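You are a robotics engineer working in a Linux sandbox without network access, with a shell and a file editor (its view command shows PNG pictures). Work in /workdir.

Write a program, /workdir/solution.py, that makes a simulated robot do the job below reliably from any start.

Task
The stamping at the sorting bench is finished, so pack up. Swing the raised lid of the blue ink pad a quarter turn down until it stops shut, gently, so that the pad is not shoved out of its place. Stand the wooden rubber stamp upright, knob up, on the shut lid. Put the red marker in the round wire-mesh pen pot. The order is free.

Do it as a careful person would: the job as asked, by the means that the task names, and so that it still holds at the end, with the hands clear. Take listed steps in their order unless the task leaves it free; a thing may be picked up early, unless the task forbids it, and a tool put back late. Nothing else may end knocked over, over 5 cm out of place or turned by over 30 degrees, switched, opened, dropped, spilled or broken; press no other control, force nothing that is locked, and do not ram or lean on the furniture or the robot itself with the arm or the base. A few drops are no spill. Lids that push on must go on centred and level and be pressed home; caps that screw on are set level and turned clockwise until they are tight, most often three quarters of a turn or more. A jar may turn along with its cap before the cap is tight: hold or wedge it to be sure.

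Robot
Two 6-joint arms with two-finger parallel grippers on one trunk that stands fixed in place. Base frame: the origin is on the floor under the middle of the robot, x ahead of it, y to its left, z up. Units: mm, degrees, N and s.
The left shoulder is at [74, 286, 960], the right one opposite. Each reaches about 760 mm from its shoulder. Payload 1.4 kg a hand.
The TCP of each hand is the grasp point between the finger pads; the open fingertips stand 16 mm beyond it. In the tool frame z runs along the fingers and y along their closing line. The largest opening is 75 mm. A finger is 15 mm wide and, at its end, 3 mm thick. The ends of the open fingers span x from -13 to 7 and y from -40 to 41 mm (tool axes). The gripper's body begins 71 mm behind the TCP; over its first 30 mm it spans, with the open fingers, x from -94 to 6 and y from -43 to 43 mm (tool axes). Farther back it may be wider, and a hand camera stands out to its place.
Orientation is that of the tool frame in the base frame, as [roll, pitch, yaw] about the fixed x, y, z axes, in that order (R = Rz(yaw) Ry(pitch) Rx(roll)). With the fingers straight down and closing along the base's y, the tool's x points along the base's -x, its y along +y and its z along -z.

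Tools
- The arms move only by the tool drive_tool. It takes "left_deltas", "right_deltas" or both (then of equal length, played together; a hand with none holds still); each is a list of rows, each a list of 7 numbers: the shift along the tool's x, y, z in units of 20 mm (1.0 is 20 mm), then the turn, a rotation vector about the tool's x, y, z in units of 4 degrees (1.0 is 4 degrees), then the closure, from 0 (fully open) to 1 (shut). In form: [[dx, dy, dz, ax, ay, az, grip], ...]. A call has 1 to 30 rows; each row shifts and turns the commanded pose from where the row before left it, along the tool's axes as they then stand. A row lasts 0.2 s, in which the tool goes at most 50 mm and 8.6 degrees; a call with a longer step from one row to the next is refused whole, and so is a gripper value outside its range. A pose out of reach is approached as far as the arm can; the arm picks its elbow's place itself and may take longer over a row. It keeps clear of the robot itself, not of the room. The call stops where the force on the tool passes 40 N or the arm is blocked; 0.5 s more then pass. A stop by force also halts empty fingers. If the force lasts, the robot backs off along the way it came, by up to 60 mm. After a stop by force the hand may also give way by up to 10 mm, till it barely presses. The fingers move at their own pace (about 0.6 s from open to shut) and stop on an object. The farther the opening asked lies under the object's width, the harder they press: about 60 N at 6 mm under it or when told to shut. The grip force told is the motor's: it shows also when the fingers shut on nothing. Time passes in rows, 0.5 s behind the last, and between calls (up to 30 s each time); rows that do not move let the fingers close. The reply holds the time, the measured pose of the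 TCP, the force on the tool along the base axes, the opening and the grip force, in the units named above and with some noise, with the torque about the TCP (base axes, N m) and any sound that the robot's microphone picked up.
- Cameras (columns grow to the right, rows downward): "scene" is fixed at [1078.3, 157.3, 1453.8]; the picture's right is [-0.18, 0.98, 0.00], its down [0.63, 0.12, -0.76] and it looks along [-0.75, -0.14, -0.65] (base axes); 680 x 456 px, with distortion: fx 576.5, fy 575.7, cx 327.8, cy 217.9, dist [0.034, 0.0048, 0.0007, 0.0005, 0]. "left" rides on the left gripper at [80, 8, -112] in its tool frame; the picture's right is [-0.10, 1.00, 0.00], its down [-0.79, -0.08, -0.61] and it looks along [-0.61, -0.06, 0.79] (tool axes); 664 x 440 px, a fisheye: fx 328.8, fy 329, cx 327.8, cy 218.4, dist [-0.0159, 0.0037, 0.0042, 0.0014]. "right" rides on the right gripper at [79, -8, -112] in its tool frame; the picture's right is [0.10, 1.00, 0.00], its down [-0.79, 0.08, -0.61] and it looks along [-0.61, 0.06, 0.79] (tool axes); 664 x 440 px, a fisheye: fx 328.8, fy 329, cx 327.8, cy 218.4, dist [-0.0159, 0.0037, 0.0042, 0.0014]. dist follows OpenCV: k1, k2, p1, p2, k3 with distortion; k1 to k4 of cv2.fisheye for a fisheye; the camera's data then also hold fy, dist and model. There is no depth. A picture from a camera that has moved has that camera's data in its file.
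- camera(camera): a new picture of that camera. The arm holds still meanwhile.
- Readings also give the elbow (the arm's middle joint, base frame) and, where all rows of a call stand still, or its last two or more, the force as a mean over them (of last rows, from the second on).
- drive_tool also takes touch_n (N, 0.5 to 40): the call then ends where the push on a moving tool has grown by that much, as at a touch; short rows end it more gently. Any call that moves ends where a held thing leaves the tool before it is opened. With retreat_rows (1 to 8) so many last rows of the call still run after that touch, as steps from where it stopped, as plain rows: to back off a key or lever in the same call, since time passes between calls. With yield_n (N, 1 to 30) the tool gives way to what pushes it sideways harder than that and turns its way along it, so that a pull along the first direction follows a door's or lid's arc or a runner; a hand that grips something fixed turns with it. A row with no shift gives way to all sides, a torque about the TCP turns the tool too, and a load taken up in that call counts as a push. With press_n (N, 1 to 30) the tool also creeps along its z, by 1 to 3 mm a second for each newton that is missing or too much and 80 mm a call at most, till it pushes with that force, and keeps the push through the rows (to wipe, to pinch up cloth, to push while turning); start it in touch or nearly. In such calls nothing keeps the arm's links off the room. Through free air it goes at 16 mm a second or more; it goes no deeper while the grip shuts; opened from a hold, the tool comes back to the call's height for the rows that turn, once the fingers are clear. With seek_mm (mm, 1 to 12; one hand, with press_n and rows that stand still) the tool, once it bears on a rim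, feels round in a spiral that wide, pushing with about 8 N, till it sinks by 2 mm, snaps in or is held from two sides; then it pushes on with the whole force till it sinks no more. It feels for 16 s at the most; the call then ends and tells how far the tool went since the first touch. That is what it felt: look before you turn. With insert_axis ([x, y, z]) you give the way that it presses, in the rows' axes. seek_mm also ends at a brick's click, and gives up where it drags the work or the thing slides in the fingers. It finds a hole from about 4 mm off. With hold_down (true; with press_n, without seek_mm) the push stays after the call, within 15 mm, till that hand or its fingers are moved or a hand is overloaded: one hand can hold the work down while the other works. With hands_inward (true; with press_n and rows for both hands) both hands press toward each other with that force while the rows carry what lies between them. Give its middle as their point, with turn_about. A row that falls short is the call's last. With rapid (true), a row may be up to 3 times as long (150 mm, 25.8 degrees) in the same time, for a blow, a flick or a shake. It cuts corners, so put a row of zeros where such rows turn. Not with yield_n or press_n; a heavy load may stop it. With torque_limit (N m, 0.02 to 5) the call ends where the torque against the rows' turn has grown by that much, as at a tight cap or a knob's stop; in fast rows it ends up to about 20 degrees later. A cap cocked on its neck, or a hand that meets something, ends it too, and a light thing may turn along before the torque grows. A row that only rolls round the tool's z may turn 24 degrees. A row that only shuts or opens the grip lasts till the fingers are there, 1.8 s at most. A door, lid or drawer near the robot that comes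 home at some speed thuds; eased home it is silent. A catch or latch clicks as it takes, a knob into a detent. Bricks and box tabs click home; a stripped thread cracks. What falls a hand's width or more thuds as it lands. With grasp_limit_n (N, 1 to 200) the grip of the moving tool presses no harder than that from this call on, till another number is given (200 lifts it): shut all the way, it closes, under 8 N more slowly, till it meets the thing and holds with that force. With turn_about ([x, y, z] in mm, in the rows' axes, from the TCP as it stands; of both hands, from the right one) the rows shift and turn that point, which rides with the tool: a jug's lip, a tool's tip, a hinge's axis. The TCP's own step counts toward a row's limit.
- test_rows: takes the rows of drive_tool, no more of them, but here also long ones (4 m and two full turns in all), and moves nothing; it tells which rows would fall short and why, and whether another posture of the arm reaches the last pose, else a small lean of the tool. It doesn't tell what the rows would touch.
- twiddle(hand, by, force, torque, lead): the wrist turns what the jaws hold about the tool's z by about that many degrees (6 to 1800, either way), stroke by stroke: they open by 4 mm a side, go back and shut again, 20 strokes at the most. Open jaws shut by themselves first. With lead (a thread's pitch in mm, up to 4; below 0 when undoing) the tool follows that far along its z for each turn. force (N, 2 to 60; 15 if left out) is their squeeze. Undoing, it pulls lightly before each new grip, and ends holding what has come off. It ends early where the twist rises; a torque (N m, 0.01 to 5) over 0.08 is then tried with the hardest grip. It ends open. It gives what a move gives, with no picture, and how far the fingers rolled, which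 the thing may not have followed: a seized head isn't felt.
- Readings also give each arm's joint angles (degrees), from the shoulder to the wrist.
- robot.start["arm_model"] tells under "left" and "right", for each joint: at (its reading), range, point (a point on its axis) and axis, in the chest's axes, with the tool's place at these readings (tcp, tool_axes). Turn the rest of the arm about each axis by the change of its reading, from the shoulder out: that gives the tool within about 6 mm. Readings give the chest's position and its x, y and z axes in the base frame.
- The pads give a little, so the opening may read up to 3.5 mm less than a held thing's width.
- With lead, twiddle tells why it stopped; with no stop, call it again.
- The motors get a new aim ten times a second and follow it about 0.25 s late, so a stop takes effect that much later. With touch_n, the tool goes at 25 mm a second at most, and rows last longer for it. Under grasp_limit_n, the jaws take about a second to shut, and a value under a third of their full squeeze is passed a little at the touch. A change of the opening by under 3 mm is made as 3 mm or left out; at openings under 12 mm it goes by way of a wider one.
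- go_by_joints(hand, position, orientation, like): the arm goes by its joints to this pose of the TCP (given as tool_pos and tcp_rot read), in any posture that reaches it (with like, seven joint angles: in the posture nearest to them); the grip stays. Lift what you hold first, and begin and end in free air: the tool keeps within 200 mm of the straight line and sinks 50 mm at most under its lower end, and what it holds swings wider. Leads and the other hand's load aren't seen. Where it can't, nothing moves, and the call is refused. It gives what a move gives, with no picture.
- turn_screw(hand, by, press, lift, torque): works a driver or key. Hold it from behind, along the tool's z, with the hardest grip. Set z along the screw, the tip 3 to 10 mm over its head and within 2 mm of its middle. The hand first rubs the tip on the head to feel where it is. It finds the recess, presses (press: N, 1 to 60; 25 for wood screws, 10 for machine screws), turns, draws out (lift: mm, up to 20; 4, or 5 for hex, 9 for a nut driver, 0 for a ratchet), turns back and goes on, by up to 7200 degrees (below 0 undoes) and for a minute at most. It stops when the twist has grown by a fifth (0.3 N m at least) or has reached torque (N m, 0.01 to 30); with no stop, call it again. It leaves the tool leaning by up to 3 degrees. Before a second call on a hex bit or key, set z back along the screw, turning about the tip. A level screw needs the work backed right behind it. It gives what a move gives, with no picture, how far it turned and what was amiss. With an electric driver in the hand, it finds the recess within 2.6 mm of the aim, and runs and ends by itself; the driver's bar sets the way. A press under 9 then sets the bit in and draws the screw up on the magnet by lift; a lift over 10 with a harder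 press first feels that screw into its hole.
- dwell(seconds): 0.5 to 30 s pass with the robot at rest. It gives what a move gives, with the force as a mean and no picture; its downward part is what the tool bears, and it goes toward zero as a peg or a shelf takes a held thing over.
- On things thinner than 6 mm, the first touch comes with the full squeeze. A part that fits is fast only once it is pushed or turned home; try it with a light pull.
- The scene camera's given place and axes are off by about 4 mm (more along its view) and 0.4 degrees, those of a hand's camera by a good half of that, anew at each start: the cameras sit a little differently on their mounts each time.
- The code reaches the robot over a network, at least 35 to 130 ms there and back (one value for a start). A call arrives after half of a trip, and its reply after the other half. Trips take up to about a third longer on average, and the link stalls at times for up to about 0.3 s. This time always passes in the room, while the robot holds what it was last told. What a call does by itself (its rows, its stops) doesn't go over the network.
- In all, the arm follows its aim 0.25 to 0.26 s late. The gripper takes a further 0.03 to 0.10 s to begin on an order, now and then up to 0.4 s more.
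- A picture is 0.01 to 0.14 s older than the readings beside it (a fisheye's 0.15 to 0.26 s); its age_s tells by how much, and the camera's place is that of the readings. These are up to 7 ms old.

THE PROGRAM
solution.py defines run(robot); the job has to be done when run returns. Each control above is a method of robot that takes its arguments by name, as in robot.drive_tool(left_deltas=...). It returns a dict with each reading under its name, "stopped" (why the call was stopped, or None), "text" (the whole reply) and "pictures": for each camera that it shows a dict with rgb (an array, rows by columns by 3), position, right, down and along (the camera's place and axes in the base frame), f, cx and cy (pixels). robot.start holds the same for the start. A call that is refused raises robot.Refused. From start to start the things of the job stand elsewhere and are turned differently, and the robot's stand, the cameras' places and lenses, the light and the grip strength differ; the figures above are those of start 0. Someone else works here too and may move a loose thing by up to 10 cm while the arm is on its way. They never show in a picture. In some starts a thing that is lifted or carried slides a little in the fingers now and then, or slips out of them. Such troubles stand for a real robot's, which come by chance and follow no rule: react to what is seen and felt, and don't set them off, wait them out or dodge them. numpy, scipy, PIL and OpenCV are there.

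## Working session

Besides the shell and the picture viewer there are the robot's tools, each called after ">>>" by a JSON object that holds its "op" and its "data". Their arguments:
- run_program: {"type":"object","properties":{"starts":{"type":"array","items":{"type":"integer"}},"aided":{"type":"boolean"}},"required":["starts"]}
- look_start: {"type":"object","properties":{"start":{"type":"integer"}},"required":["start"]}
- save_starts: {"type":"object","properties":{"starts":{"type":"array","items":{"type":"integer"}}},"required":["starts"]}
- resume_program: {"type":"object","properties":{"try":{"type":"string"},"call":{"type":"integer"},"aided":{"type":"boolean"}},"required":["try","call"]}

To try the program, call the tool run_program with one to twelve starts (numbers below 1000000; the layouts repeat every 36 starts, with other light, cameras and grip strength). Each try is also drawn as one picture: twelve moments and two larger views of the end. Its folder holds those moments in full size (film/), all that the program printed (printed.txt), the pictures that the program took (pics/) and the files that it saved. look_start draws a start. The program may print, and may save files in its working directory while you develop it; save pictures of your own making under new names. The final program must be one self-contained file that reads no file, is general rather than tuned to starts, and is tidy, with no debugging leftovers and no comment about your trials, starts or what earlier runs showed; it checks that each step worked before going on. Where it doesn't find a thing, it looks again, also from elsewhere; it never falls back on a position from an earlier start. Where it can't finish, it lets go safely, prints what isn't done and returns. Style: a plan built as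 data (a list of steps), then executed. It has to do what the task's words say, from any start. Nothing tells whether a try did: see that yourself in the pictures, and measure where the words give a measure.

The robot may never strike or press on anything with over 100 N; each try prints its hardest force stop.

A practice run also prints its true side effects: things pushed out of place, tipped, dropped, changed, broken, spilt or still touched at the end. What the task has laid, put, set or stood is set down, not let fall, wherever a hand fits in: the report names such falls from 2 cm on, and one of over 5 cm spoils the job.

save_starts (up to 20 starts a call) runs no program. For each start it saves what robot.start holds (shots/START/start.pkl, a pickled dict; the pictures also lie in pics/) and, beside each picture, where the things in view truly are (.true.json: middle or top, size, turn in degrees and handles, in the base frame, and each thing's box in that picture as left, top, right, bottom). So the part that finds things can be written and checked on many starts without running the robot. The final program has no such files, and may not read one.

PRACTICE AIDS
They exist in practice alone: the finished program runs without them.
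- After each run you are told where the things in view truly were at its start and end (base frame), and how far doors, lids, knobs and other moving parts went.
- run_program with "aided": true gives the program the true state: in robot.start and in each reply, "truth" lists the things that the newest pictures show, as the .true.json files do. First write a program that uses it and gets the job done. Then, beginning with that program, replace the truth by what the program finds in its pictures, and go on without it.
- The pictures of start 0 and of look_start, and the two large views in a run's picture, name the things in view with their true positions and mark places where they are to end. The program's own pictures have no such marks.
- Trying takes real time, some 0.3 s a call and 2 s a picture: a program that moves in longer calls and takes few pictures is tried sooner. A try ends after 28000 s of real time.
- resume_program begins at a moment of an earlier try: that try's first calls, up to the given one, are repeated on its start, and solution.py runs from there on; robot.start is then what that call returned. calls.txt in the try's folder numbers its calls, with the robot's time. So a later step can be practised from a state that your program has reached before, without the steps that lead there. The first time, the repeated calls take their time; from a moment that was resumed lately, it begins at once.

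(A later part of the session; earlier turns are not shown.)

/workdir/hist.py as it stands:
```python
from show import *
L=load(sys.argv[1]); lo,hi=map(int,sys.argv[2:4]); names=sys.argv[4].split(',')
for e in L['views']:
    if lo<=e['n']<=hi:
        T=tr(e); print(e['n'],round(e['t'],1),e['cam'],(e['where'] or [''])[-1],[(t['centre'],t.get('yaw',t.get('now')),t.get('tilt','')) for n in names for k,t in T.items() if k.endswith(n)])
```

View /workdir/runs/057_start73/film.png

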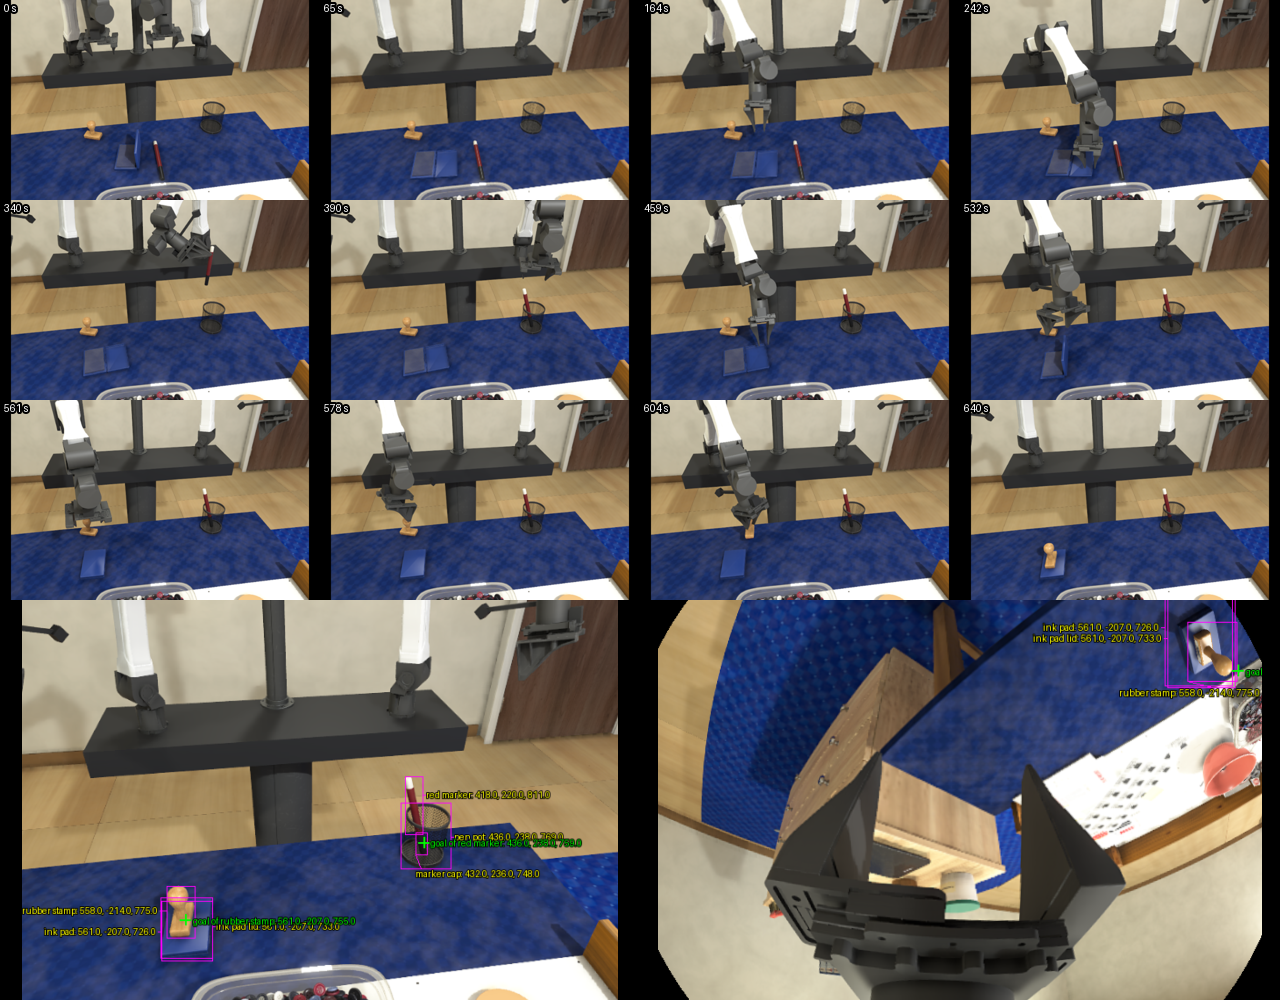

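```bash
cd /workdir; cat src/e_plan.py
```

```text
# ---------------------------------------------------------------- planning

BENCH, BARRED = "bench", 1000.0
CLUTTER_HEIGHT, ROUTE_LIFTS = 70.0, (0, 25, 55, 95, 150)
ROBOT_FRONT = np.array([450 * Y, -450 * Y, 250 * X])
PUSH_RADIUS, PUSH_START = 52.0, OPEN_PAD.lid_angle + 42
RAISE_ANGLES = np.linspace(180, 80, 19)
# Places on a flat lid's low walls (x, y in the pad's frame), each wall's heading, and how far it will pivot in a pinch.
LID_WALLS = np.array([[-34, 106, 0, 11], [0, 106, 0, 11], [34, 106, 0, 11], [-53.5, 82, 90, 0], [53.5, 82, 90, 0]])
GOAL, ENTRY = 0, 1


class Things(dict):
    """The last sighting of each thing, by name."""

    def __missing__(self, name):
        raise Setback(f"the {name} was not found")


class Area:
    """The convex hull of points, seen from above."""

    def __init__(self, points):
        self.edges = ConvexHull(np.vstack(points)[:, :2]).equations

    def beyond(self, points):
        return (points[..., :2] @ self.edges[:, :2].T + self.edges[:, 2]).max(-1)


def heading_of(direction):
    return np.degrees(np.arctan2(direction[1], direction[0]))


def tip_depth(axes):
    """How far the fingertips reach below the TCP."""
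    return -(axes[..., 2, :] @ (FINGERTIP * [1, 0, 1]).T).min(-1)


def tips_at(points, axes):
    """Tool poses with the fingertips' ends over the points, and their lowest corners level with them."""
    return Pose(points - axes @ [0, 0, 16.0] * [1, 1, 0] + tip_depth(axes)[..., None] * Z, axes)


def stances(bearing):
    """The choices for the tool's axes where only the fingertips matter, and a cost for each."""
    swing, pitch, roll = grid(range(-60, 61, 20), range(0, 61, 10), range(-90, 91, 30))
    return hand_axes(bearing + swing, pitch, roll), np.square(pitch / 45) + np.square(swing / 120) + np.square(roll / 120)


def cheapest(plans, what):
    """The first item of each plan is its cost."""
    plan = min(plans, key=lambda plan: plan[0], default=[np.inf])
    if plan[0] >= BARRED:
        raise Setback(f"there is no free way to {what}")
    return plan[1:]


class Planner:
    """Rates an arm's poses by how near they come to its joints' ends, to the things around and to what has failed."""

    def __init__(self, arm, things, other_arm=()):
        self.arm, self.things = arm, things
        self.robot = TRUNK + [Ball(ball[:3], ball[3] + 8) for ball in other_arm]
        seen = [*things.values(), arm.load.origin] if arm.load else things.values()
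        corners = [thing.place + (thing.shape.span + 40) * turn(Z, range(0, 360, 45)) @ X for thing in seen]
        self.among_things, self.uncluttered = Area(corners or [ROBOT_FRONT]), Area([*corners, ROBOT_FRONT])

    def clearance(self, balls, but=()):
        points = balls[..., :3]
        gaps = [solid.distance(points) for solid in self.robot]
        if BENCH not in but:
            gaps.append(points[..., 2] - BENCH_Z)
        for name, thing in self.things.items():
            if name not in but:
                gaps += [solid.distance(thing.pose.inner(points)) for solid in thing.shape.solids]
        return (np.min(gaps, axis=0) - balls[..., 3]).min(-1)

    def trespass(self, balls):
        """How deep balls dip into the clutter that may stand beyond the things of the job."""
        depths = np.minimum(self.uncluttered.beyond(balls), BENCH_Z + CLUTTER_HEIGHT - balls[..., 2])
        return np.maximum(depths + balls[..., 3], 0).max(-1)

    def strain(self, poses, opening, touching=(), load=None):
        """A cost for each pose, BARRED or more where it won't do. Only fingertips and load may near what is named."""
        angles, slack = self.arm.linkage.inverse(self.arm.as_read(poses))
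        cost, able = np.square(np.maximum(16 - slack, 0) / 7) + BARRED * (slack < 1.5), slack > -1
        cost[~able] += BARRED
        failures = sum(np.linalg.norm(poses.axes - axes, axis=(-2, -1)) < 0.45 for axes in self.arm.axes_at_setbacks)
        cost += np.maximum(failures - 1, 0)
        if not able.any():
            return cost
        hand, links = self.arm.linkage.balls(angles[able], opening)
        held = (load.shape.name,) if load else ()
        gaps = [self.clearance(hand[:, :2 * TIP_BALLS], (*touching, *held)), self.clearance(hand[:, 2 * TIP_BALLS:], held),
                self.clearance(links[:, 4:], held),
                np.linalg.norm(links[..., :3] - hand[:, -1:, :3], axis=-1).min(-1) - links[0, 0, 3] - hand[0, -1, 3]]
        if load:
            burden = carried(poses[able], load.balls)
            gaps.append(self.clearance(burden, (*touching, *held)))
            cost[able] += np.square(np.maximum(self.among_things.beyond(burden.mean(1)) + 30, 0) / 30)
        gaps = np.array(gaps)
        cost[able] += np.square(np.maximum(28 - gaps, 0) / 12).sum(0) + BARRED * (gaps.min(0) < 1)
        cost[able] += np.square(self.trespass(hand) / 15)
        return cost

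    def route(self, end, opening):
        """A fine path to a pose: straight or by the joints, as low as is safe."""
        start, linkage, shares = self.arm.pose, self.arm.linkage, np.linspace(0, 1, 25)
        options = []
        for rise, fall, by_joints in product(ROUTE_LIFTS, ROUTE_LIFTS, (False, True)):
            a, b = self.arm.eased(start.shifted(rise * Z)), end.shifted(fall * Z)
            ends = linkage.inverse(Pose.join(a, b))[0]
            across = linkage.forward(ends[0] + np.outer(shares, ends[1] - ends[0]))[0] if by_joints else a.toward(b, shares)
            path = Pose.join(start.toward(a, shares[:-1:4]), across, b.toward(end, shares[4::4]))
            costs = self.strain(path, opening, (), self.arm.load)
            gone, left = (separation(path, pose) for pose in (start, end))
            excess = costs - np.maximum(costs[0] * (gone < 90), costs[-1] * (left < 12))
            if abs(np.diff(linkage.inverse(path)[0], axis=0)).max() < 25:
                options.append((2 * excess.max() + (rise + fall) / 60 + 0.4 * by_joints, path))
        return cheapest(options, f"move the {self.arm.side} hand")[0]

    def vantage(self, near, thing):
        """The cost and the pose, close to the one given and with its axes, from which the hand sees a thing best."""
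        x, y, z = grid(np.arange(-140, 141, 20), np.arange(-140, 141, 20), np.arange(0, 121, 20))
        opening = self.arm.width if self.arm.load else OPEN
        poses, lens = near.shifted(np.column_stack([x, y, z])), self.arm.lens(opening, self.arm.load)
        lens.blind = cv2.dilate(lens.blind.astype(np.uint8), np.ones((31, 31))) > 0
        outline = thing.pose.outer(thing.shape.template(thing.pose.inner((near @ lens.camera).at), 12).points)
        points = poses.inverse().outer(outline)
        seen = lens.sees(points) & ~CROSSBEAM.covers((poses @ lens.camera).at[:, None], outline, False)
        sight = lens.camera.inner(points.mean(1))
        cost = np.interp(seen.mean(1), [0, 0.6, 1], [25, 3.2, 0]) + (np.hypot(x, y) + z) / 100 + 3 * (1 - unit(sight)[:, 2])
        cost += np.maximum(185 - np.linalg.norm(sight, axis=1), 0) / 25 + np.linalg.norm(poses.at - self.arm.pose.at, axis=1) / 500
        best = np.argsort(cost)[:400]
        cost = cost[best] + self.strain(poses[best], opening, (), self.arm.load)
        return cost.min(), poses[best[cost.argmin()]]

    def without_lid(self):
        return Planner(self.arm, {**self.things, Pad.name: self.things[Pad.name]._replace(shape=SHUT_PAD)})

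    def push(self):
        """The cost and the tool's axes of the best way to swing the lid shut."""
        pad = self.things[Pad.name]
        axes, cost = stances(heading_of(pad.place - self.arm.base))
        path = push_path(pad.pose, axes, np.linspace(PUSH_START, 0, 6))
        cost += self.without_lid().strain(path, 0, (Pad.name, BENCH)).max(1) + self.strain(path[:, 0], 0, (Pad.name,))
        cost += self.strain(path[:, 0].shifted(50 * Z), 0)
        flanks = FLANKS @ np.swapaxes(axes, 1, 2)
        overhang = np.max(flanks @ -pad.pose.axes[:, 1] / np.maximum(flanks[..., 2], 1), axis=1)
        cost += 1.5 * np.square(np.maximum(overhang, 0))
        return cost.min(), axes[cost.argmin()]

    def lead(self, paths, cost, opening, lid_angles, goal):
        """The best of the tool's paths that hold the lid, while the pad is led to a goal in its own frame.
        Its cost, the path, the opening to begin with, and the goal."""
        pad, touching = self.things[Pad.name].pose, (Pad.name, BENCH)
        pads = ORIGIN.toward(goal, np.linspace(0, 1, len(paths.at)))
        paths = pads[:, None] @ paths
        cost = cost + self.strain(pad @ paths[0], opening, touching) + self.strain(pad @ paths[0].shifted(40 * Z), opening)
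        cost += self.without_lid().strain(pad @ paths[3::3], 0, touching).max(0)
        swept = [carried(pad @ frames, Pad.balls) for frames in (pads, pads @ with_lid(lid_angles) @ Pose(Pad.WIDTH * Y))]
        gaps = self.clearance(np.hstack(swept), touching)
        return cost.min() + BARRED * (gaps.min() < min(gaps[0] - 1, 4)), paths[:, cost.argmin()], opening, goal

    def raise_lid(self):
        """The best way to stand a flat lid up. Where the wrist couldn't follow it round, the pad swivels meanwhile.
        The path runs a little high, as the hand trails, and bears down at its end to make the wall pivot."""
        paths, cost = raise_paths()
        plans = [self.lead(paths, cost + abs(swivel) / 5, 28.0, RAISE_ANGLES, Pose(np.zeros(3), turn(Z, swivel)))
                 for swivel in range(-80, 81, 10)]
        cost, path, opening, goal = min(plans, key=lambda plan: plan[0])
        return cost, path.shifted(np.outer(np.interp(RAISE_ANGLES, [90, 115, 170, 180], [-7, 4, 4, 0]), Z)), opening, goal

    def move_pad(self, goal):
        """The best way to lead the pad to a pose, or else half way there, by the top of its upright lid."""
        x, flip, pitch = grid([-30, 0, 30], [0, 180], range(-35, 51, 5))
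        pinches = tips_at(np.outer(x, X) + with_lid(80).outer([0, 92, 4]), turn(X, 10) @ hand_axes(flip, pitch))
        paths, cost = pinches.shifted(np.zeros((19, 1, 3))), np.square(pitch / 35) + abs(x) / 30
        goals = ORIGIN.toward(self.things[Pad.name].pose.inverse() @ goal, [1, 0.5])
        return min((self.lead(paths, cost + 30 * i, 50.0, 80, goals[i]) for i in (0, 1)), key=lambda plan: plan[0])

    def set_down(self, errand, load, as_held=False):
        """The cost and the number of the best of an errand's goals for a load, or of those that need little turning."""
        goals, entries, cost = errand.goals(self.things)
        hands = goals @ load.pose.inverse()
        cost = cost + BARRED * (hands.axes[:, 2, 2] > -np.cos(np.radians(errand.lean)))
        if as_held:
            turns = angle_between(hands, self.arm.pose)
            cost = cost + np.square(turns / 20) + BARRED * (turns > 40)
        cost = cost + self.strain(entries @ load.pose.inverse(), errand.free, (errand.target,), load)
        able = cost < BARRED
        if able.any():
            cost[able] += self.strain(hands[able], errand.free, (errand.target, BENCH), load)
            cost[able] += self.strain(hands[able].backed(45), errand.free, (errand.name,)) / 2
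            cost[able] += angle_between(goals[able], load.origin.pose) / 120
        return cost.min(), cost.argmin()

    def carry(self, errand):
        """The cost of the best way to run an errand, the number of its grasp, and the opening to come with."""
        thing, best = self.things[errand.name], (np.inf, 0, OPEN)
        grasps, grasp_cost = errand.grasps(thing.pose)
        for opening, extra in zip(errand.openings, (0, 5)):
            cost = grasp_cost + extra + self.strain(grasps, opening, (errand.name, BENCH))
            cost += self.strain(grasps.shifted(45 * Z), opening, (errand.name,))
            for i in np.argsort(cost)[:120]:
                if cost[i] >= min(best[0] - 1, BARRED):
                    break
                held = grasps[i].inverse() @ thing.pose
                best = min(best, (cost[i] + self.set_down(errand, Load(thing, held, held))[0], i, opening))
        return best


def round_hinge(pad, height, radius, angles):
    """Points on an arc about the hinge's line, at angles that count like the lid's."""
    angles = np.radians(angles)[:, None]
    return pad.outer([0, Pad.HALF_WIDTH, height] + radius * (np.sin(angles) * Z - np.cos(angles) * Y))


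def push_path(pad, axes, angles):
    """Tool poses that take the shut fingertips over the back of the lid, for each choice of axes and each angle."""
    return tips_at(round_hinge(pad, Pad.TOP, PUSH_RADIUS, angles), axes[..., None, :, :])


def with_lid(angles):
    """The frame that rides with the lid, in the pad's frame. While the lid lies flat, the two are one."""
    hinge = Pose([0, Pad.HALF_WIDTH, Pad.HINGE_Z])
    return hinge @ Pose(np.zeros(3), turn(X, 180 - np.asarray(angles, float))) @ hinge.inverse()


def raise_paths():
    """Tool poses in the pad's frame that take a pinched wall of the lid round the hinge, and a cost for each path."""
    wall, flip, pitch = grid(range(len(LID_WALLS)), [0, 180], range(-45, 51, 5))
    x, y, heading, pivot = LID_WALLS[wall.astype(int)].T
    pinches = tips_at(np.outer(x, X) + np.outer(y, Y) + Z, hand_axes(heading + flip, pitch))
    tips = with_lid(RAISE_ANGLES).outer(pinches.outer(16 * Z))
    axes = with_lid(np.maximum(RAISE_ANGLES[:, None], RAISE_ANGLES[-1] + pivot)).axes @ pinches.axes
    return Pose(tips - 16 * axes[..., 2], axes), np.square(pitch / 35) + 10 * (heading > 0)


# The choices for taking a thing: tool poses and a cost for each.

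def stamp_grasps(stamp):
    """Round the knob and square to the stem, a little deep; no deeper than the bench lets the fingertips go."""
    heading, pitch = grid(range(0, 360, 15), range(-30, 61, 10))
    axes, knob = hand_axes(heading, pitch), stamp.outer(Stamp.KNOB)
    at = knob + 4 * axes[:, :, 2] + 7 * axes[:, :, 0]
    at[:, 2] = np.maximum(at[:, 2], BENCH_Z + 1 + tip_depth(axes))
    skew = abs(axes[:, :, 1] @ stamp.axes[:, 2])
    return Pose(at, axes), np.square(pitch / 45) + (pitch < 0) + 40 * np.square(skew) + BARRED * (skew > 0.25)


def marker_grasps(marker):
    """Across the barrel near either end, with the fingertips on the bench."""
    along, pitch, flip = grid([24, 34, 44, 78, 112], np.arange(-40, 41, 5), [0, 180])
    axes = hand_axes(heading_of(marker.axes[:, 2]) + flip, pitch)
    at = marker.outer(np.outer(along, Z)) - 11 * axes[:, :, 2]
    at[:, 2] = BENCH_Z + tip_depth(axes)
    return Pose(at, axes), np.square(pitch / 45) + np.minimum(abs(along - 34) / 30, 1)


# The choices for setting it down: its poses there, those from which it is lowered, and a cost for each.

def on_lid(things):
    """The stamp upright in the middle of the lid, best with its block along the pad."""
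    yaw = np.arange(0, 360, 15.0)
    goals = things[Pad.name].pose @ Pose(Pad.TOP * Z, turn(Z, yaw))
    return goals, goals.shifted(25 * Z), 3 * np.square(np.sin(np.radians(yaw)))


def in_pot(things):
    """The marker on the pot's floor, either end down and near upright; it enters by the middle of the rim."""
    lean, bearing, spin, flip = grid([0, 9, 18], range(0, 360, 45), range(0, 360, 15), [0, 1])
    lean, bearing, spin, flip = (column[(lean > 0) | (bearing == 0)] for column in (lean, bearing, spin, flip))
    pot, axes = things[Pot.name].pose.at, turn(Z, bearing) @ turn(Y, lean) @ turn(Z, spin)
    ends = Pose(np.outer(flip, Z) * Marker.LENGTH, turn(X, 180 * flip))
    feet = pot + 4 * Z - axes[:, :, 2] * [1, 1, 0] * Pot.HEIGHT / 2
    return Pose(feet, axes) @ ends, Pose(pot + (Pot.HEIGHT + 24) * Z, axes) @ ends, np.square(lean / 14)


def on_bench(things, origin, near):
    """A thing as it lay but shifted and turned, on the bench between the other things, best near a given place."""
    places = [origin.place] + [thing.place for name, thing in things.items() if name != origin.shape.name]
    spots = np.array([origin.place] + [(a + b + c) / 3 for a, b, c in combinations_with_replacement(places, 3)]) * [1, 1, 0]
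    spot, yaw = grid(range(len(spots)), range(0, 360, 45))
    spots = spots[spot.astype(int)]
    goals = Pose(spots, turn(Z, yaw)) @ origin.pose.shifted(-origin.place * [1, 1, 0])
    return goals, goals.shifted(35 * Z), np.hypot(*(spots - near)[:, :2].T) / 50


# How a thing is taken and where it goes: how far the hand may lean and still see that place, the openings to take
# it (usually, and in a tight spot) and to let it go, its width in the grip, and how it may lie once it has been handled.
Errand = namedtuple("Errand", "name grasps target goals lean openings free width forms")
MARKER_TO_POT = Errand(Marker.name, marker_grasps, Pot.name, in_pot, 180, (44.0, 28.0), 36.0, (8.0, 19.0), [MARKER])
STAMP_TO_LID = Errand(Stamp.name, stamp_grasps, Pad.name, on_lid, 68, (66.0, 50.0), 56.0, (24.0, 37.0),
                      [STAMP, STAMP_ON_SIDE, STAMP_ON_END])
ERRANDS = {errand.name: errand for errand in (MARKER_TO_POT, STAMP_TO_LID)}
```

```bash
cd /workdir; export OMP_NUM_THREADS=1 OPENBLAS_NUM_THREADS=1; python hist.py 057:73 211 275 pad,lid | cut -c1-120; python show.py 057:73 moves 28 106 | cut -c1-220
```

```text
211 458.9 right confirm [([548.0, -207.0, 726.0], 5.0, 0), ([541.0, -134.0, 723.0], 180.0, ''), ([792.0, 228.0, 732.0], 
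227 491.0 scene glance [([540.0, -222.0, 726.0], 14.0, 0), ([530.0, -181.0, 764.0], 90.8, '')]
228 491.0 right look [([540.0, -222.0, 726.0], 14.0, 0), ([530.0, -181.0, 764.0], 90.8, '')]
231 498.7 scene glance [([540.0, -222.0, 726.0], 14.0, 0), ([530.0, -181.0, 764.0], 90.8, '')]
232 498.7 right confirm [([540.0, -222.0, 726.0], 14.0, 0), ([530.0, -181.0, 764.0], 90.8, '')]
235 503.7 scene glance [([540.0, -222.0, 726.0], 14.0, 0), ([530.0, -181.0, 764.0], 90.8, '')]
236 503.7 right confirm [([540.0, -222.0, 726.0], 14.0, 0), ([530.0, -181.0, 764.0], 90.8, '')]
247 525.5 scene glance [([561.0, -207.0, 726.0], -2.0, 0), ([562.0, -166.0, 764.0], 88.8, '')]
248 525.5 right look [([561.0, -207.0, 726.0], -2.0, 0), ([562.0, -166.0, 764.0], 88.8, '')]
250 531.6 scene glance [([561.0, -207.0, 726.0], -2.0, 0), ([562.0, -166.0, 764.0], 88.8, '')]
251 531.6 right confirm [([561.0, -207.0, 726.0], -2.0, 0), ([562.0, -166.0, 764.0], 88.8, '')]
254 537.8 scene glance [([561.0, -207.0, 726.0], -2.0, 0), ([562.0, -166.0, 764.0], 88.8, ''), ([792.0, 228.0, 732.0], -
255 537.8 right confirm [([561.0, -207.0, 726.0], -2.0, 0), ([562.0, -166.0, 764.0], 88.8, ''), ([792.0, 228.0, 732.0], 
257 542.3 scene glance [([561.0, -207.0, 726.0], -2.0, 0), ([562.0, -166.0, 764.0], 88.8, ''), ([792.0, 228.0, 732.0], -
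258 542.3 right confirm [([561.0, -207.0, 726.0], -2.0, 0), ([562.0, -166.0, 764.0], 88.8, ''), ([792.0, 228.0, 732.0], 
264 556.4 scene glance [([561.0, -207.0, 726.0], -2.0, 0), ([561.0, -207.0, 733.0], -0.0, '')]
266 560.7 scene glance [([561.0, -207.0, 726.0], -2.0, 0), ([561.0, -207.0, 733.0], -0.0, '')]
267 560.7 right look [([561.0, -207.0, 726.0], -2.0, 0), ([561.0, -207.0, 733.0], -0.0, '')]
268 560.7 scene glance [([561.0, -207.0, 726.0], -2.0, 0), ([561.0, -207.0, 733.0], -0.0, '')]
270 572.3 scene glance [([561.0, -207.0, 726.0], -2.0, 0), ([561.0, -207.0, 733.0], -0.0, '')]
271 572.3 right look [([561.0, -207.0, 726.0], -2.0, 0), ([561.0, -207.0, 733.0], -0.0, '')]
274 577.5 scene glance [([561.0, -207.0, 726.0], -2.0, 0), ([561.0, -207.0, 733.0], -0.0, '')]
275 577.5 right confirm [([561.0, -207.0, 726.0], -2.0, 0), ([561.0, -207.0, 733.0], -0.0, '')]
28 116.8 r 4 approach/travel/grip [511.1, -124.2, 841.0] lag [-2.8, -1.3, 2.6] 0.3 F [-3, -1, 1] w 28.1  
29 118.7 r 5 lead_pad/approach/travel [604.1, -63.6, 789.4] lag [0.2, -0.8, 3.4] 0.6 F [-10, -7, 2] w 28.1  
32 124.2 r 3 lead_pad/approach/settle [604.9, -63.1, 763.3] lag [0.8, -0.3, 4.4] 0.6 F [-3, -2, 2] w 28.1  
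35 129.6 r 2 lead_pad/approach/lower [605.4, -63.1, 755.6] lag [1.8, -0.4, 4.7] 0.6 F [-4, -2, 3] w 28.1  
36 130.5 r 2 lead_pad/approach/lower [605.3, -62.0, 750.7] lag [2.4, 0.6, 6.3] 0.6 F [-4, -2, 2] w 28.1  
37 131.3 r 1 lead_pad/approach/lower [607.9, -61.3, 750.6] lag [5.7, 1.7, 11.1] 1.1 F [-1, -1, 3] w 28.1  
38 132.1 r 1 lead_pad/approach/lower [609.1, -61.2, 750.2] lag [6.9, 1.9, 15.6] 1.4 F [-4, -2, 4] w 28.1  
39 133.2 r 3 lead_pad/approach/lower [609.1, -60.8, 751.2] lag [6.8, 2.3, 4.0] 1.5 F [6, 3, 0] w 28.1  
40 136.4 r 13 attempt/do/withdraw [601.0, -66.4, 846.3] lag [-1.3, -3.2, -12.9] 1.2 F [0, 0, -2] w 28.1  
42 141.3 r 8 check_lid/overlook/travel [534.4, -145.2, 840.6] lag [1.8, 1.7, -7.7] 0.4 F [6, 3, -1] w 74.9  
45 148.9 r 4 attempt/do/withdraw [531.3, -146.7, 870.7] lag [-1.3, 0.2, -9.5] 1.0 F [-3, -1, -2] w 74.9  
47 154.6 r 8 lead_pad/face/travel [504.1, -108.3, 832.4] lag [-0.9, -2.2, -7.2] 1.3 F [4, 2, -1] w 74.9  
50 163.8 r 4 approach/travel/grip [504.0, -107.3, 833.2] lag [-1.0, -1.2, -6.4] 0.8 F [4, 2, -1] w 27.9  
51 165.7 r 5 lead_pad/approach/travel [606.5, -59.5, 795.1] lag [-0.8, 5.1, 4.6] 0.7 F [-11, -6, 2] w 27.9  
54 171.7 r 3 lead_pad/approach/settle [609.4, -65.4, 769.0] lag [1.4, 4.0, 6.6] 0.6 F [-3, 0, 2] w 27.9  
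57 176.9 r 2 lead_pad/approach/lower [610.0, -65.1, 761.5] lag [3.1, 4.0, 7.1] 0.7 F [-2, 0, 2] w 27.9  
58 177.9 r 2 lead_pad/approach/lower [609.0, -65.4, 756.8] lag [3.4, 3.5, 9.4] 0.8 F [-1, 0, 2] w 27.9  
59 178.7 r 1 lead_pad/approach/lower [608.1, -65.4, 751.9] lag [3.3, 3.1, 9.9] 0.9 F [1, 0, 2] w 27.9  
60 179.4 r 1 lead_pad/approach/lower [609.2, -65.2, 750.7] lag [4.8, 2.9, 12.5] 1.3 F [-4, -2, 4] w 27.9  
61 180.2 r 1 lead_pad/approach/lower [609.8, -64.7, 750.7] lag [5.3, 3.5, 15.9] 1.5 F [0, 0, 3] w 27.9  
62 181.4 r 3 lead_pad/approach/lower [609.7, -64.5, 751.3] lag [5.2, 3.7, 3.6] 1.6 F [-2, 0, 0] w 27.7  
63 186.3 r 2 raise_lid/lead_pad/grip [609.4, -65.8, 752.1] lag [4.9, 2.4, 4.4] 1.4 F [4, 2, 0] w 1.6  
64 192.1 r 26 do/raise_lid/lead_pad [596.7, -157.1, 804.5] lag [1.6, 2.7, 3.9] 0.6 F [-2, 1, 3] w 2.3  
65 193.3 r 2 raise_lid/lead_pad/grip [596.8, -157.2, 804.5] lag [1.7, 2.6, 3.9] 0.6 F [-2, 0, 2] w 18.4  
66 194.1 r 1 raise_lid/lead_pad/grip [596.8, -157.2, 804.4] lag [1.7, 2.6, 3.8] 0.6 F [-2, -1, 2] w 18.4  
67 196.0 r 7 do/raise_lid/lead_pad [565.1, -183.1, 796.8] lag [0.1, 2.9, -6.7] 1.4 F [3, 2, -4] w 18.4  
68 198.2 r 8 raise_lid/lead_pad/withdraw [566.0, -184.3, 871.9] lag [1.0, 1.8, -3.7] 0.6 F [3, 0, -3] w 18.4  
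69 203.7 r 22 lead_pad/face/travel [531.7, -138.5, 907.9] lag [0.1, 1.3, 4.3] 1.0 F [-3, -2, -1] w 74.7  
73 214.1 r 7 check_lid/overlook/travel [524.5, -156.8, 849.4] lag [0.1, -0.5, -3.3] 1.1 F [7, 2, 1] w 74.7  
77 225.6 r 8 lead_pad/face/travel [500.9, -116.6, 831.5] lag [0.9, -1.3, -4.8] 1.2 F [3, 0, -1] w 74.7  
80 233.3 r 4 approach/travel/grip [501.4, -115.8, 832.0] lag [1.4, -0.5, -4.3] 0.7 F [4, 2, -1] w 27.7  
81 235.2 r 5 lead_pad/approach/travel [604.9, -78.7, 797.6] lag [1.2, 3.0, 6.4] 0.9 F [-12, -7, 0] w 27.7  
84 240.1 r 3 lead_pad/approach/settle [606.1, -80.2, 772.9] lag [3.4, 4.2, 11.4] 1.3 F [2, 2, 1] w 27.7  
85 240.8 r 1 lead_pad/approach/settle [601.8, -82.2, 764.4] lag [1.6, 3.7, 7.5] 0.9 F [-11, -5, 2] w 27.7  
86 241.6 r 1 lead_pad/approach/settle [602.6, -82.7, 764.6] lag [0.5, 2.7, 3.9] 0.4 F [-7, -4, 0] w 27.7  
87 242.4 r 1 lead_pad/approach/settle [603.6, -82.0, 766.7] lag [0.5, 2.3, 2.3] 0.2 F [-2, -1, 0] w 27.7  
90 247.3 r 2 lead_pad/approach/lower [603.9, -81.9, 764.2] lag [0.5, 2.1, 7.8] 0.3 F [-6, -3, 2] w 27.7  
91 248.2 r 2 lead_pad/approach/lower [605.1, -81.6, 756.9] lag [1.7, 2.4, 8.1] 0.4 F [-3, -1, 2] w 27.7  
92 249.0 r 1 lead_pad/approach/lower [605.6, -81.3, 754.2] lag [2.9, 2.8, 10.7] 0.7 F [0, 1, 0] w 27.7  
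93 249.8 r 1 lead_pad/approach/lower [605.8, -81.2, 750.0] lag [3.0, 2.9, 10.8] 0.8 F [2, 1, 2] w 27.7  
94 250.5 r 1 lead_pad/approach/lower [606.6, -80.8, 749.7] lag [4.9, 3.6, 13.5] 1.1 F [1, 1, 3] w 27.7  
95 251.3 r 1 lead_pad/approach/lower [606.9, -80.4, 749.6] lag [5.1, 4.0, 16.3] 1.2 F [1, 2, 4] w 27.7  
96 252.1 r 1 lead_pad/approach/lower [607.0, -80.4, 749.2] lag [5.1, 4.1, 18.9] 1.2 F [-6, -3, 4] w 27.7  
97 253.3 r 3 lead_pad/approach/lower [607.1, -80.3, 750.4] lag [5.2, 4.2, 4.2] 1.2 F [1, 2, 1] w 27.7  
98 256.4 r 2 raise_lid/lead_pad/grip [605.6, -81.7, 750.0] lag [3.7, 2.8, 3.8] 0.9 F [-9, -4, 3] w 2.5  
99 262.1 r 26 do/raise_lid/lead_pad [583.4, -164.8, 802.2] lag [1.6, 2.1, 3.5] 0.5 F [-5, 1, 1] w 2.3  
100 263.3 r 2 raise_lid/lead_pad/grip [583.4, -164.8, 802.1] lag [1.6, 2.1, 3.4] 0.4 F [-2, 1, 1] w 18.4  
101 264.1 r 1 raise_lid/lead_pad/grip [583.5, -164.9, 802.1] lag [1.7, 2.0, 3.4] 0.4 F [-4, 0, 2] w 18.4  
102 266.1 r 7 do/raise_lid/lead_pad [566.0, -201.1, 794.2] lag [0.4, 2.4, -5.8] 0.8 F [4, 1, -4] w 18.4  
103 268.2 r 8 raise_lid/lead_pad/withdraw [567.1, -201.7, 865.0] lag [1.4, 1.9, -7.0] 0.8 F [1, 1, -3] w 18.4  
104 273.6 r 22 lead_pad/face/travel [470.0, -195.4, 901.4] lag [3.8, 0.6, -2.2] 0.7 F [4, -1, -2] w 75.1  
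```

```bash
cd /workdir; export OMP_NUM_THREADS=1 OPENBLAS_NUM_THREADS=1; python show.py 057:73 moves 209 250 | cut -c1-220;  python show.py 057:73 finds 200 252 | cut -c1-260
```

```text
209 458.9 r 3 lead_pad/approach/settle [501.1, -98.8, 765.8] lag [-1.7, -1.4, 1.1] 0.6 F [-4, -4, 2] w 28.1  
212 463.0 r 2 lead_pad/approach/lower [501.8, -98.2, 759.7] lag [-0.8, -0.6, 3.0] 0.4 F [-1, -1, 2] w 28.1  
213 464.0 r 2 lead_pad/approach/lower [503.0, -97.7, 754.2] lag [1.1, 0.4, 4.2] 0.4 F [-4, -2, 3] w 28.1  
214 464.8 r 1 lead_pad/approach/lower [504.1, -98.4, 750.2] lag [3.4, 0.5, 5.1] 0.5 F [0, 1, 3] w 28.1  
215 465.5 r 1 lead_pad/approach/lower [503.7, -97.0, 748.6] lag [4.7, 2.3, 7.1] 0.8 F [-4, -1, 3] w 28.1  
216 466.3 r 1 lead_pad/approach/lower [505.2, -96.0, 748.3] lag [6.2, 3.3, 9.8] 1.3 F [-3, -3, 5] w 28.1  
217 467.1 r 1 lead_pad/approach/lower [507.3, -96.1, 748.2] lag [8.3, 3.3, 12.7] 1.8 F [-2, 0, 5] w 28.1  
218 467.8 r 1 lead_pad/approach/lower [507.9, -94.6, 747.9] lag [8.8, 4.8, 15.4] 2.2 F [-6, -3, 7] w 28.1  
219 469.0 r 3 lead_pad/approach/lower [508.3, -96.0, 749.0] lag [9.2, 3.4, 4.1] 2.1 F [1, 0, -2] w 28.1  
220 473.6 r 2 raise_lid/lead_pad/grip [507.6, -96.1, 749.5] lag [8.5, 3.3, 4.6] 2.0 F [1, 0, 0] w 1.6  
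221 480.0 r 27 do/raise_lid/lead_pad [507.6, -196.2, 801.3] lag [1.9, 2.9, 3.5] 0.5 F [-3, 1, 2] w 2.5  
222 481.0 r 2 raise_lid/lead_pad/grip [507.5, -196.2, 801.0] lag [1.8, 2.9, 3.2] 0.4 F [-2, 1, 2] w 17.5  
223 481.8 r 1 raise_lid/lead_pad/grip [507.5, -196.3, 801.0] lag [1.8, 2.8, 3.2] 0.4 F [-2, 1, 1] w 17.5  
224 483.7 r 7 do/raise_lid/lead_pad [488.4, -230.8, 795.5] lag [1.2, 3.8, -4.2] 0.8 F [3, 2, -5] w 17.5  
225 485.9 r 8 raise_lid/lead_pad/withdraw [489.8, -232.2, 867.4] lag [2.5, 2.5, -4.4] 0.5 F [3, 1, -4] w 17.5  
226 491.0 r 21 lead_pad/face/travel [431.6, -204.1, 902.3] lag [4.3, 0.2, 0.2] 0.6 F [5, -1, 0] w 75.1  
229 496.7 r 4 approach/travel/grip [429.5, -204.0, 900.9] lag [2.2, 0.3, -1.2] 0.4 F [2, 0, -1] w 50.0  
230 498.7 r 5 lead_pad/approach/travel [524.4, -181.0, 858.6] lag [-1.8, -0.4, 4.5] 0.5 F [-7, -3, 0] w 50.0  
233 502.9 r 3 lead_pad/approach/settle [532.2, -178.7, 829.1] lag [2.0, -0.2, 5.9] 0.9 F [0, 0, 3] w 50.0  
234 503.7 r 1 lead_pad/approach/settle [527.8, -179.5, 825.4] lag [2.0, -0.7, 3.1] 0.6 F [-1, -1, 0] w 50.0  
237 508.1 r 2 lead_pad/approach/settle [530.5, -180.2, 817.8] lag [2.7, -0.2, 7.2] 0.6 F [-3, 0, 3] w 50.0  
238 508.9 r 1 lead_pad/approach/settle [529.6, -180.1, 813.6] lag [2.8, 0.5, 7.1] 0.7 F [0, -1, 3] w 50.0  
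239 509.8 r 2 lead_pad/approach/settle [530.4, -180.3, 798.3] lag [3.6, 1.1, 5.7] 0.9 F [0, 0, 1] w 50.0  
240 514.8 r 2 do/lead_pad/grip [529.7, -181.1, 797.2] lag [2.9, 0.3, 4.6] 0.6 F [-2, 0, 2] w 7.6  
241 516.5 r 6 attempt/do/lead_pad [558.5, -159.7, 799.7] lag [3.6, 0.2, 7.1] 0.7 F [2, -1, -1] w 7.6  
242 517.7 r 2 do/lead_pad/grip [558.3, -159.7, 798.6] lag [3.4, 0.2, 6.0] 0.6 F [-3, -2, 1] w 39.6  
243 518.5 r 1 do/lead_pad/grip [558.3, -159.7, 798.6] lag [3.4, 0.2, 6.0] 0.6 F [-2, -2, 0] w 39.6  
244 520.4 r 7 attempt/do/lead_pad [532.4, -164.4, 820.6] lag [1.9, -0.1, -3.4] 0.5 F [5, 1, -2] w 39.6  
245 521.8 r 4 do/lead_pad/withdraw [528.9, -165.7, 846.1] lag [-1.7, -1.4, -9.9] 1.1 F [0, 0, -3] w 39.6  
246 525.5 r 14 shut_lid/face/travel [505.0, -182.8, 886.1] lag [1.2, -1.1, 3.1] 0.9 F [-5, -3, -1] w 74.5  
249 531.6 r 2 shut_lid/face/travel [521.7, -180.7, 854.2] lag [0.3, 1.3, 1.4] 0.2 F [-9, -3, 0] w 74.5  
200 left locate/search any None share None -> ('MARKER', [762, -33, 727], -0.3, 'tilt', 1.6, 'sag', -0.2) off None {'MARKER': -0.3} 
203 scene look/glance any None share None -> ('FULL_POT', [428, 238, 722], 1.49, 'tilt', 0.1, 'sag', 0.0) off None {'FULL_POT': 1.49} 
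203 scene look/glance again FULL_POT share 1.0 -> ('FULL_POT', [428, 238, 722], 1.49, 'tilt', 0.1, 'sag', 0.0) off 6 {} 
203 scene look/glance any None share None -> ('STAMP', [388, -238, 740], 1.63, 'tilt', 0.1, 'sag', 0.1) off None {'STAMP': 1.63} 
203 scene look/glance again STAMP share 1.0 -> ('STAMP', [388, -238, 740], 1.63, 'tilt', 0.1, 'sag', 0.1) off 31 {} 
204 right lead_pad/look any None share None -> ('FLAT_PAD', [553, -201, 728], 1.58, 'tilt', 2.8, 'sag', 5.6) off None {'SHUT_PAD': 1.72, 'OPEN_PAD': 1.1, 'FLAT_PAD': 1.58} 
204 right lead_pad/look again FLAT_PAD share 1.0 -> ('FLAT_PAD', [553, -201, 728], 1.58, 'tilt', 2.8, 'sag', 5.6) off 10 {} 
207 scene confirm/glance any None share None -> ('FULL_POT', [428, 238, 722], 1.51, 'tilt', 0.1, 'sag', 0.0) off None {'FULL_POT': 1.51} 
207 scene confirm/glance again FULL_POT share 1.0 -> ('FULL_POT', [428, 238, 722], 1.51, 'tilt', 0.1, 'sag', 0.0) off 6 {} 
207 scene confirm/glance any None share None -> ('STAMP', [388, -239, 740], 1.61, 'tilt', 0.0, 'sag', -0.0) off None {'STAMP': 1.61} 
207 scene confirm/glance again STAMP share 1.0 -> ('STAMP', [388, -239, 740], 1.61, 'tilt', 0.0, 'sag', -0.0) off 33 {} 
208 right approach/confirm any None share None -> ('FLAT_PAD', [553, -201, 728], 0.93, 'tilt', 0.5, 'sag', 2.0) off None {'FLAT_PAD': 0.93} 
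208 right approach/confirm again FLAT_PAD share 1.0 -> ('FLAT_PAD', [553, -201, 728], 0.93, 'tilt', 0.5, 'sag', 2.0) off 1 {} 
210 scene confirm/glance any None share None -> ('FULL_POT', [429, 238, 722], 1.55, 'tilt', 0.2, 'sag', 0.0) off None {'FULL_POT': 1.55} 
210 scene confirm/glance again FULL_POT share 1.0 -> ('FULL_POT', [429, 238, 722], 1.55, 'tilt', 0.2, 'sag', 0.0) off 5 {} 
210 scene confirm/glance any None share None -> ('STAMP', [388, -238, 740], 1.55, 'tilt', 0.1, 'sag', 0.1) off None {'STAMP': 1.55} 
210 scene confirm/glance again STAMP share 1.0 -> ('STAMP', [388, -238, 740], 1.55, 'tilt', 0.1, 'sag', 0.1) off 31 {} 
211 right approach/confirm any None share None -> ('FLAT_PAD', [622, -222, 728], 0.84, 'tilt', 2.3, 'sag', 3.3) off None {'FLAT_PAD': 0.84} 
211 right approach/confirm again FLAT_PAD share 0.68 -> ('FLAT_PAD', [542, -201, 728], 0.54, 'tilt', 0.7, 'sag', 4.1) off 13 {} 
227 scene look/glance any None share None -> ('FULL_POT', [429, 238, 722], 1.58, 'tilt', 0.2, 'sag', 0.1) off None {'FULL_POT': 1.58} 
227 scene look/glance again FULL_POT share 1.0 -> ('FULL_POT', [429, 238, 722], 1.58, 'tilt', 0.2, 'sag', 0.1) off 5 {} 
227 scene look/glance any None share None -> ('STAMP', [389, -238, 740], 1.43, 'tilt', 0.0, 'sag', -0.0) off None {'STAMP': 1.43} 
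227 scene look/glance again STAMP share 1.0 -> ('STAMP', [389, -238, 740], 1.43, 'tilt', 0.0, 'sag', -0.0) off 30 {} 
228 right lead_pad/look any None share None -> ('OPEN_PAD', [543, -206, 728], 1.46, 'tilt', 4.6, 'sag', 2.1) off None {'SHUT_PAD': 0.3, 'OPEN_PAD': 1.46, 'FLAT_PAD': 0.4} 
228 right lead_pad/look again OPEN_PAD share 1.0 -> ('OPEN_PAD', [543, -206, 728], 1.46, 'tilt', 4.6, 'sag', 2.1) off 14 {} 
231 scene confirm/glance any None share None -> ('FULL_POT', [429, 238, 722], 1.57, 'tilt', 0.2, 'sag', 0.0) off None {'FULL_POT': 1.57} 
231 scene confirm/glance again FULL_POT share 1.0 -> ('FULL_POT', [429, 238, 722], 1.57, 'tilt', 0.2, 'sag', 0.0) off 5 {} 
231 scene confirm/glance any None share None -> ('STAMP', [388, -240, 740], 1.47, 'tilt', 0.0, 'sag', 0.1) off None {'STAMP': 1.47} 
231 scene confirm/glance again STAMP share 0.81 -> ('STAMP', [388, -240, 740], 1.47, 'tilt', 0.0, 'sag', 0.1) off 32 {} 
232 right approach/confirm any None share None -> ('OPEN_PAD', [544, -204, 728], 1.33, 'tilt', 0.7, 'sag', -2.9) off None {'OPEN_PAD': 1.33} 
232 right approach/confirm again OPEN_PAD share 0.6 -> ('OPEN_PAD', [544, -204, 728], 1.33, 'tilt', 0.7, 'sag', -2.9) off 3 {} 
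235 scene confirm/glance any None share None -> ('FULL_POT', [428, 238, 722], 1.51, 'tilt', 0.1, 'sag', -0.0) off None {'FULL_POT': 1.51} 
235 scene confirm/glance again FULL_POT share 1.0 -> ('FULL_POT', [428, 238, 722], 1.51, 'tilt', 0.1, 'sag', -0.0) off 6 {} 
235 scene confirm/glance any None share None -> ('STAMP', [434, -219, 740], 0.9, 'tilt', 0.0, 'sag', 0.0) off None {'STAMP': 0.9} 
235 scene confirm/glance again STAMP share 0.7 -> None off None {} 
236 right approach/confirm any None share None -> ('OPEN_PAD', [546, -206, 728], 1.39, 'tilt', 0.3, 'sag', -1.6) off None {'OPEN_PAD': 1.39} 
236 right approach/confirm again OPEN_PAD share 0.75 -> ('OPEN_PAD', [546, -206, 728], 1.39, 'tilt', 0.3, 'sag', -1.6) off 3 {} 
247 scene look/glance any None share None -> ('FULL_POT', [429, 237, 722], 1.56, 'tilt', 0.2, 'sag', 0.0) off None {'FULL_POT': 1.56} 
247 scene look/glance again FULL_POT share 1.0 -> ('FULL_POT', [429, 237, 722], 1.56, 'tilt', 0.2, 'sag', 0.0) off 5 {} 
247 scene look/glance any None share None -> ('STAMP', [388, -239, 740], 1.2, 'tilt', 0.0, 'sag', 0.1) off None {'STAMP': 1.2} 
247 scene look/glance again STAMP share 0.96 -> ('STAMP', [388, -239, 740], 1.2, 'tilt', 0.0, 'sag', 0.1) off 31 {} 
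248 right shut_lid/look any None share None -> ('OPEN_PAD', [566, -188, 728], 1.57, 'tilt', 1.2, 'sag', 4.8) off None {'SHUT_PAD': 0.4, 'OPEN_PAD': 1.57, 'FLAT_PAD': 0.58} 
248 right shut_lid/look again OPEN_PAD share 1.0 -> ('OPEN_PAD', [566, -188, 728], 1.57, 'tilt', 1.2, 'sag', 4.8) off 3 {} 
250 scene confirm/glance any None share None -> ('FULL_POT', [429, 239, 722], 1.5, 'tilt', 0.1, 'sag', 0.0) off None {'FULL_POT': 1.5} 
250 scene confirm/glance again FULL_POT share 1.0 -> ('FULL_POT', [429, 239, 722], 1.5, 'tilt', 0.1, 'sag', 0.0) off 6 {} 
250 scene confirm/glance any None share None -> ('STAMP', [388, -238, 740], 1.21, 'tilt', 0.1, 'sag', 0.1) off None {'STAMP': 1.21} 
250 scene confirm/glance again STAMP share 0.68 -> ('STAMP', [388, -238, 740], 1.21, 'tilt', 0.1, 'sag', 0.1) off 32 {} 
251 right shut_lid/confirm any None share None -> ('OPEN_PAD', [567, -193, 728], 1.65, 'tilt', 0.3, 'sag', 0.3) off None {'OPEN_PAD': 1.65} 
251 right shut_lid/confirm again OPEN_PAD share 1.0 -> ('OPEN_PAD', [567, -193, 728], 1.65, 'tilt', 0.3, 'sag', 0.3) off 6 {} 
```

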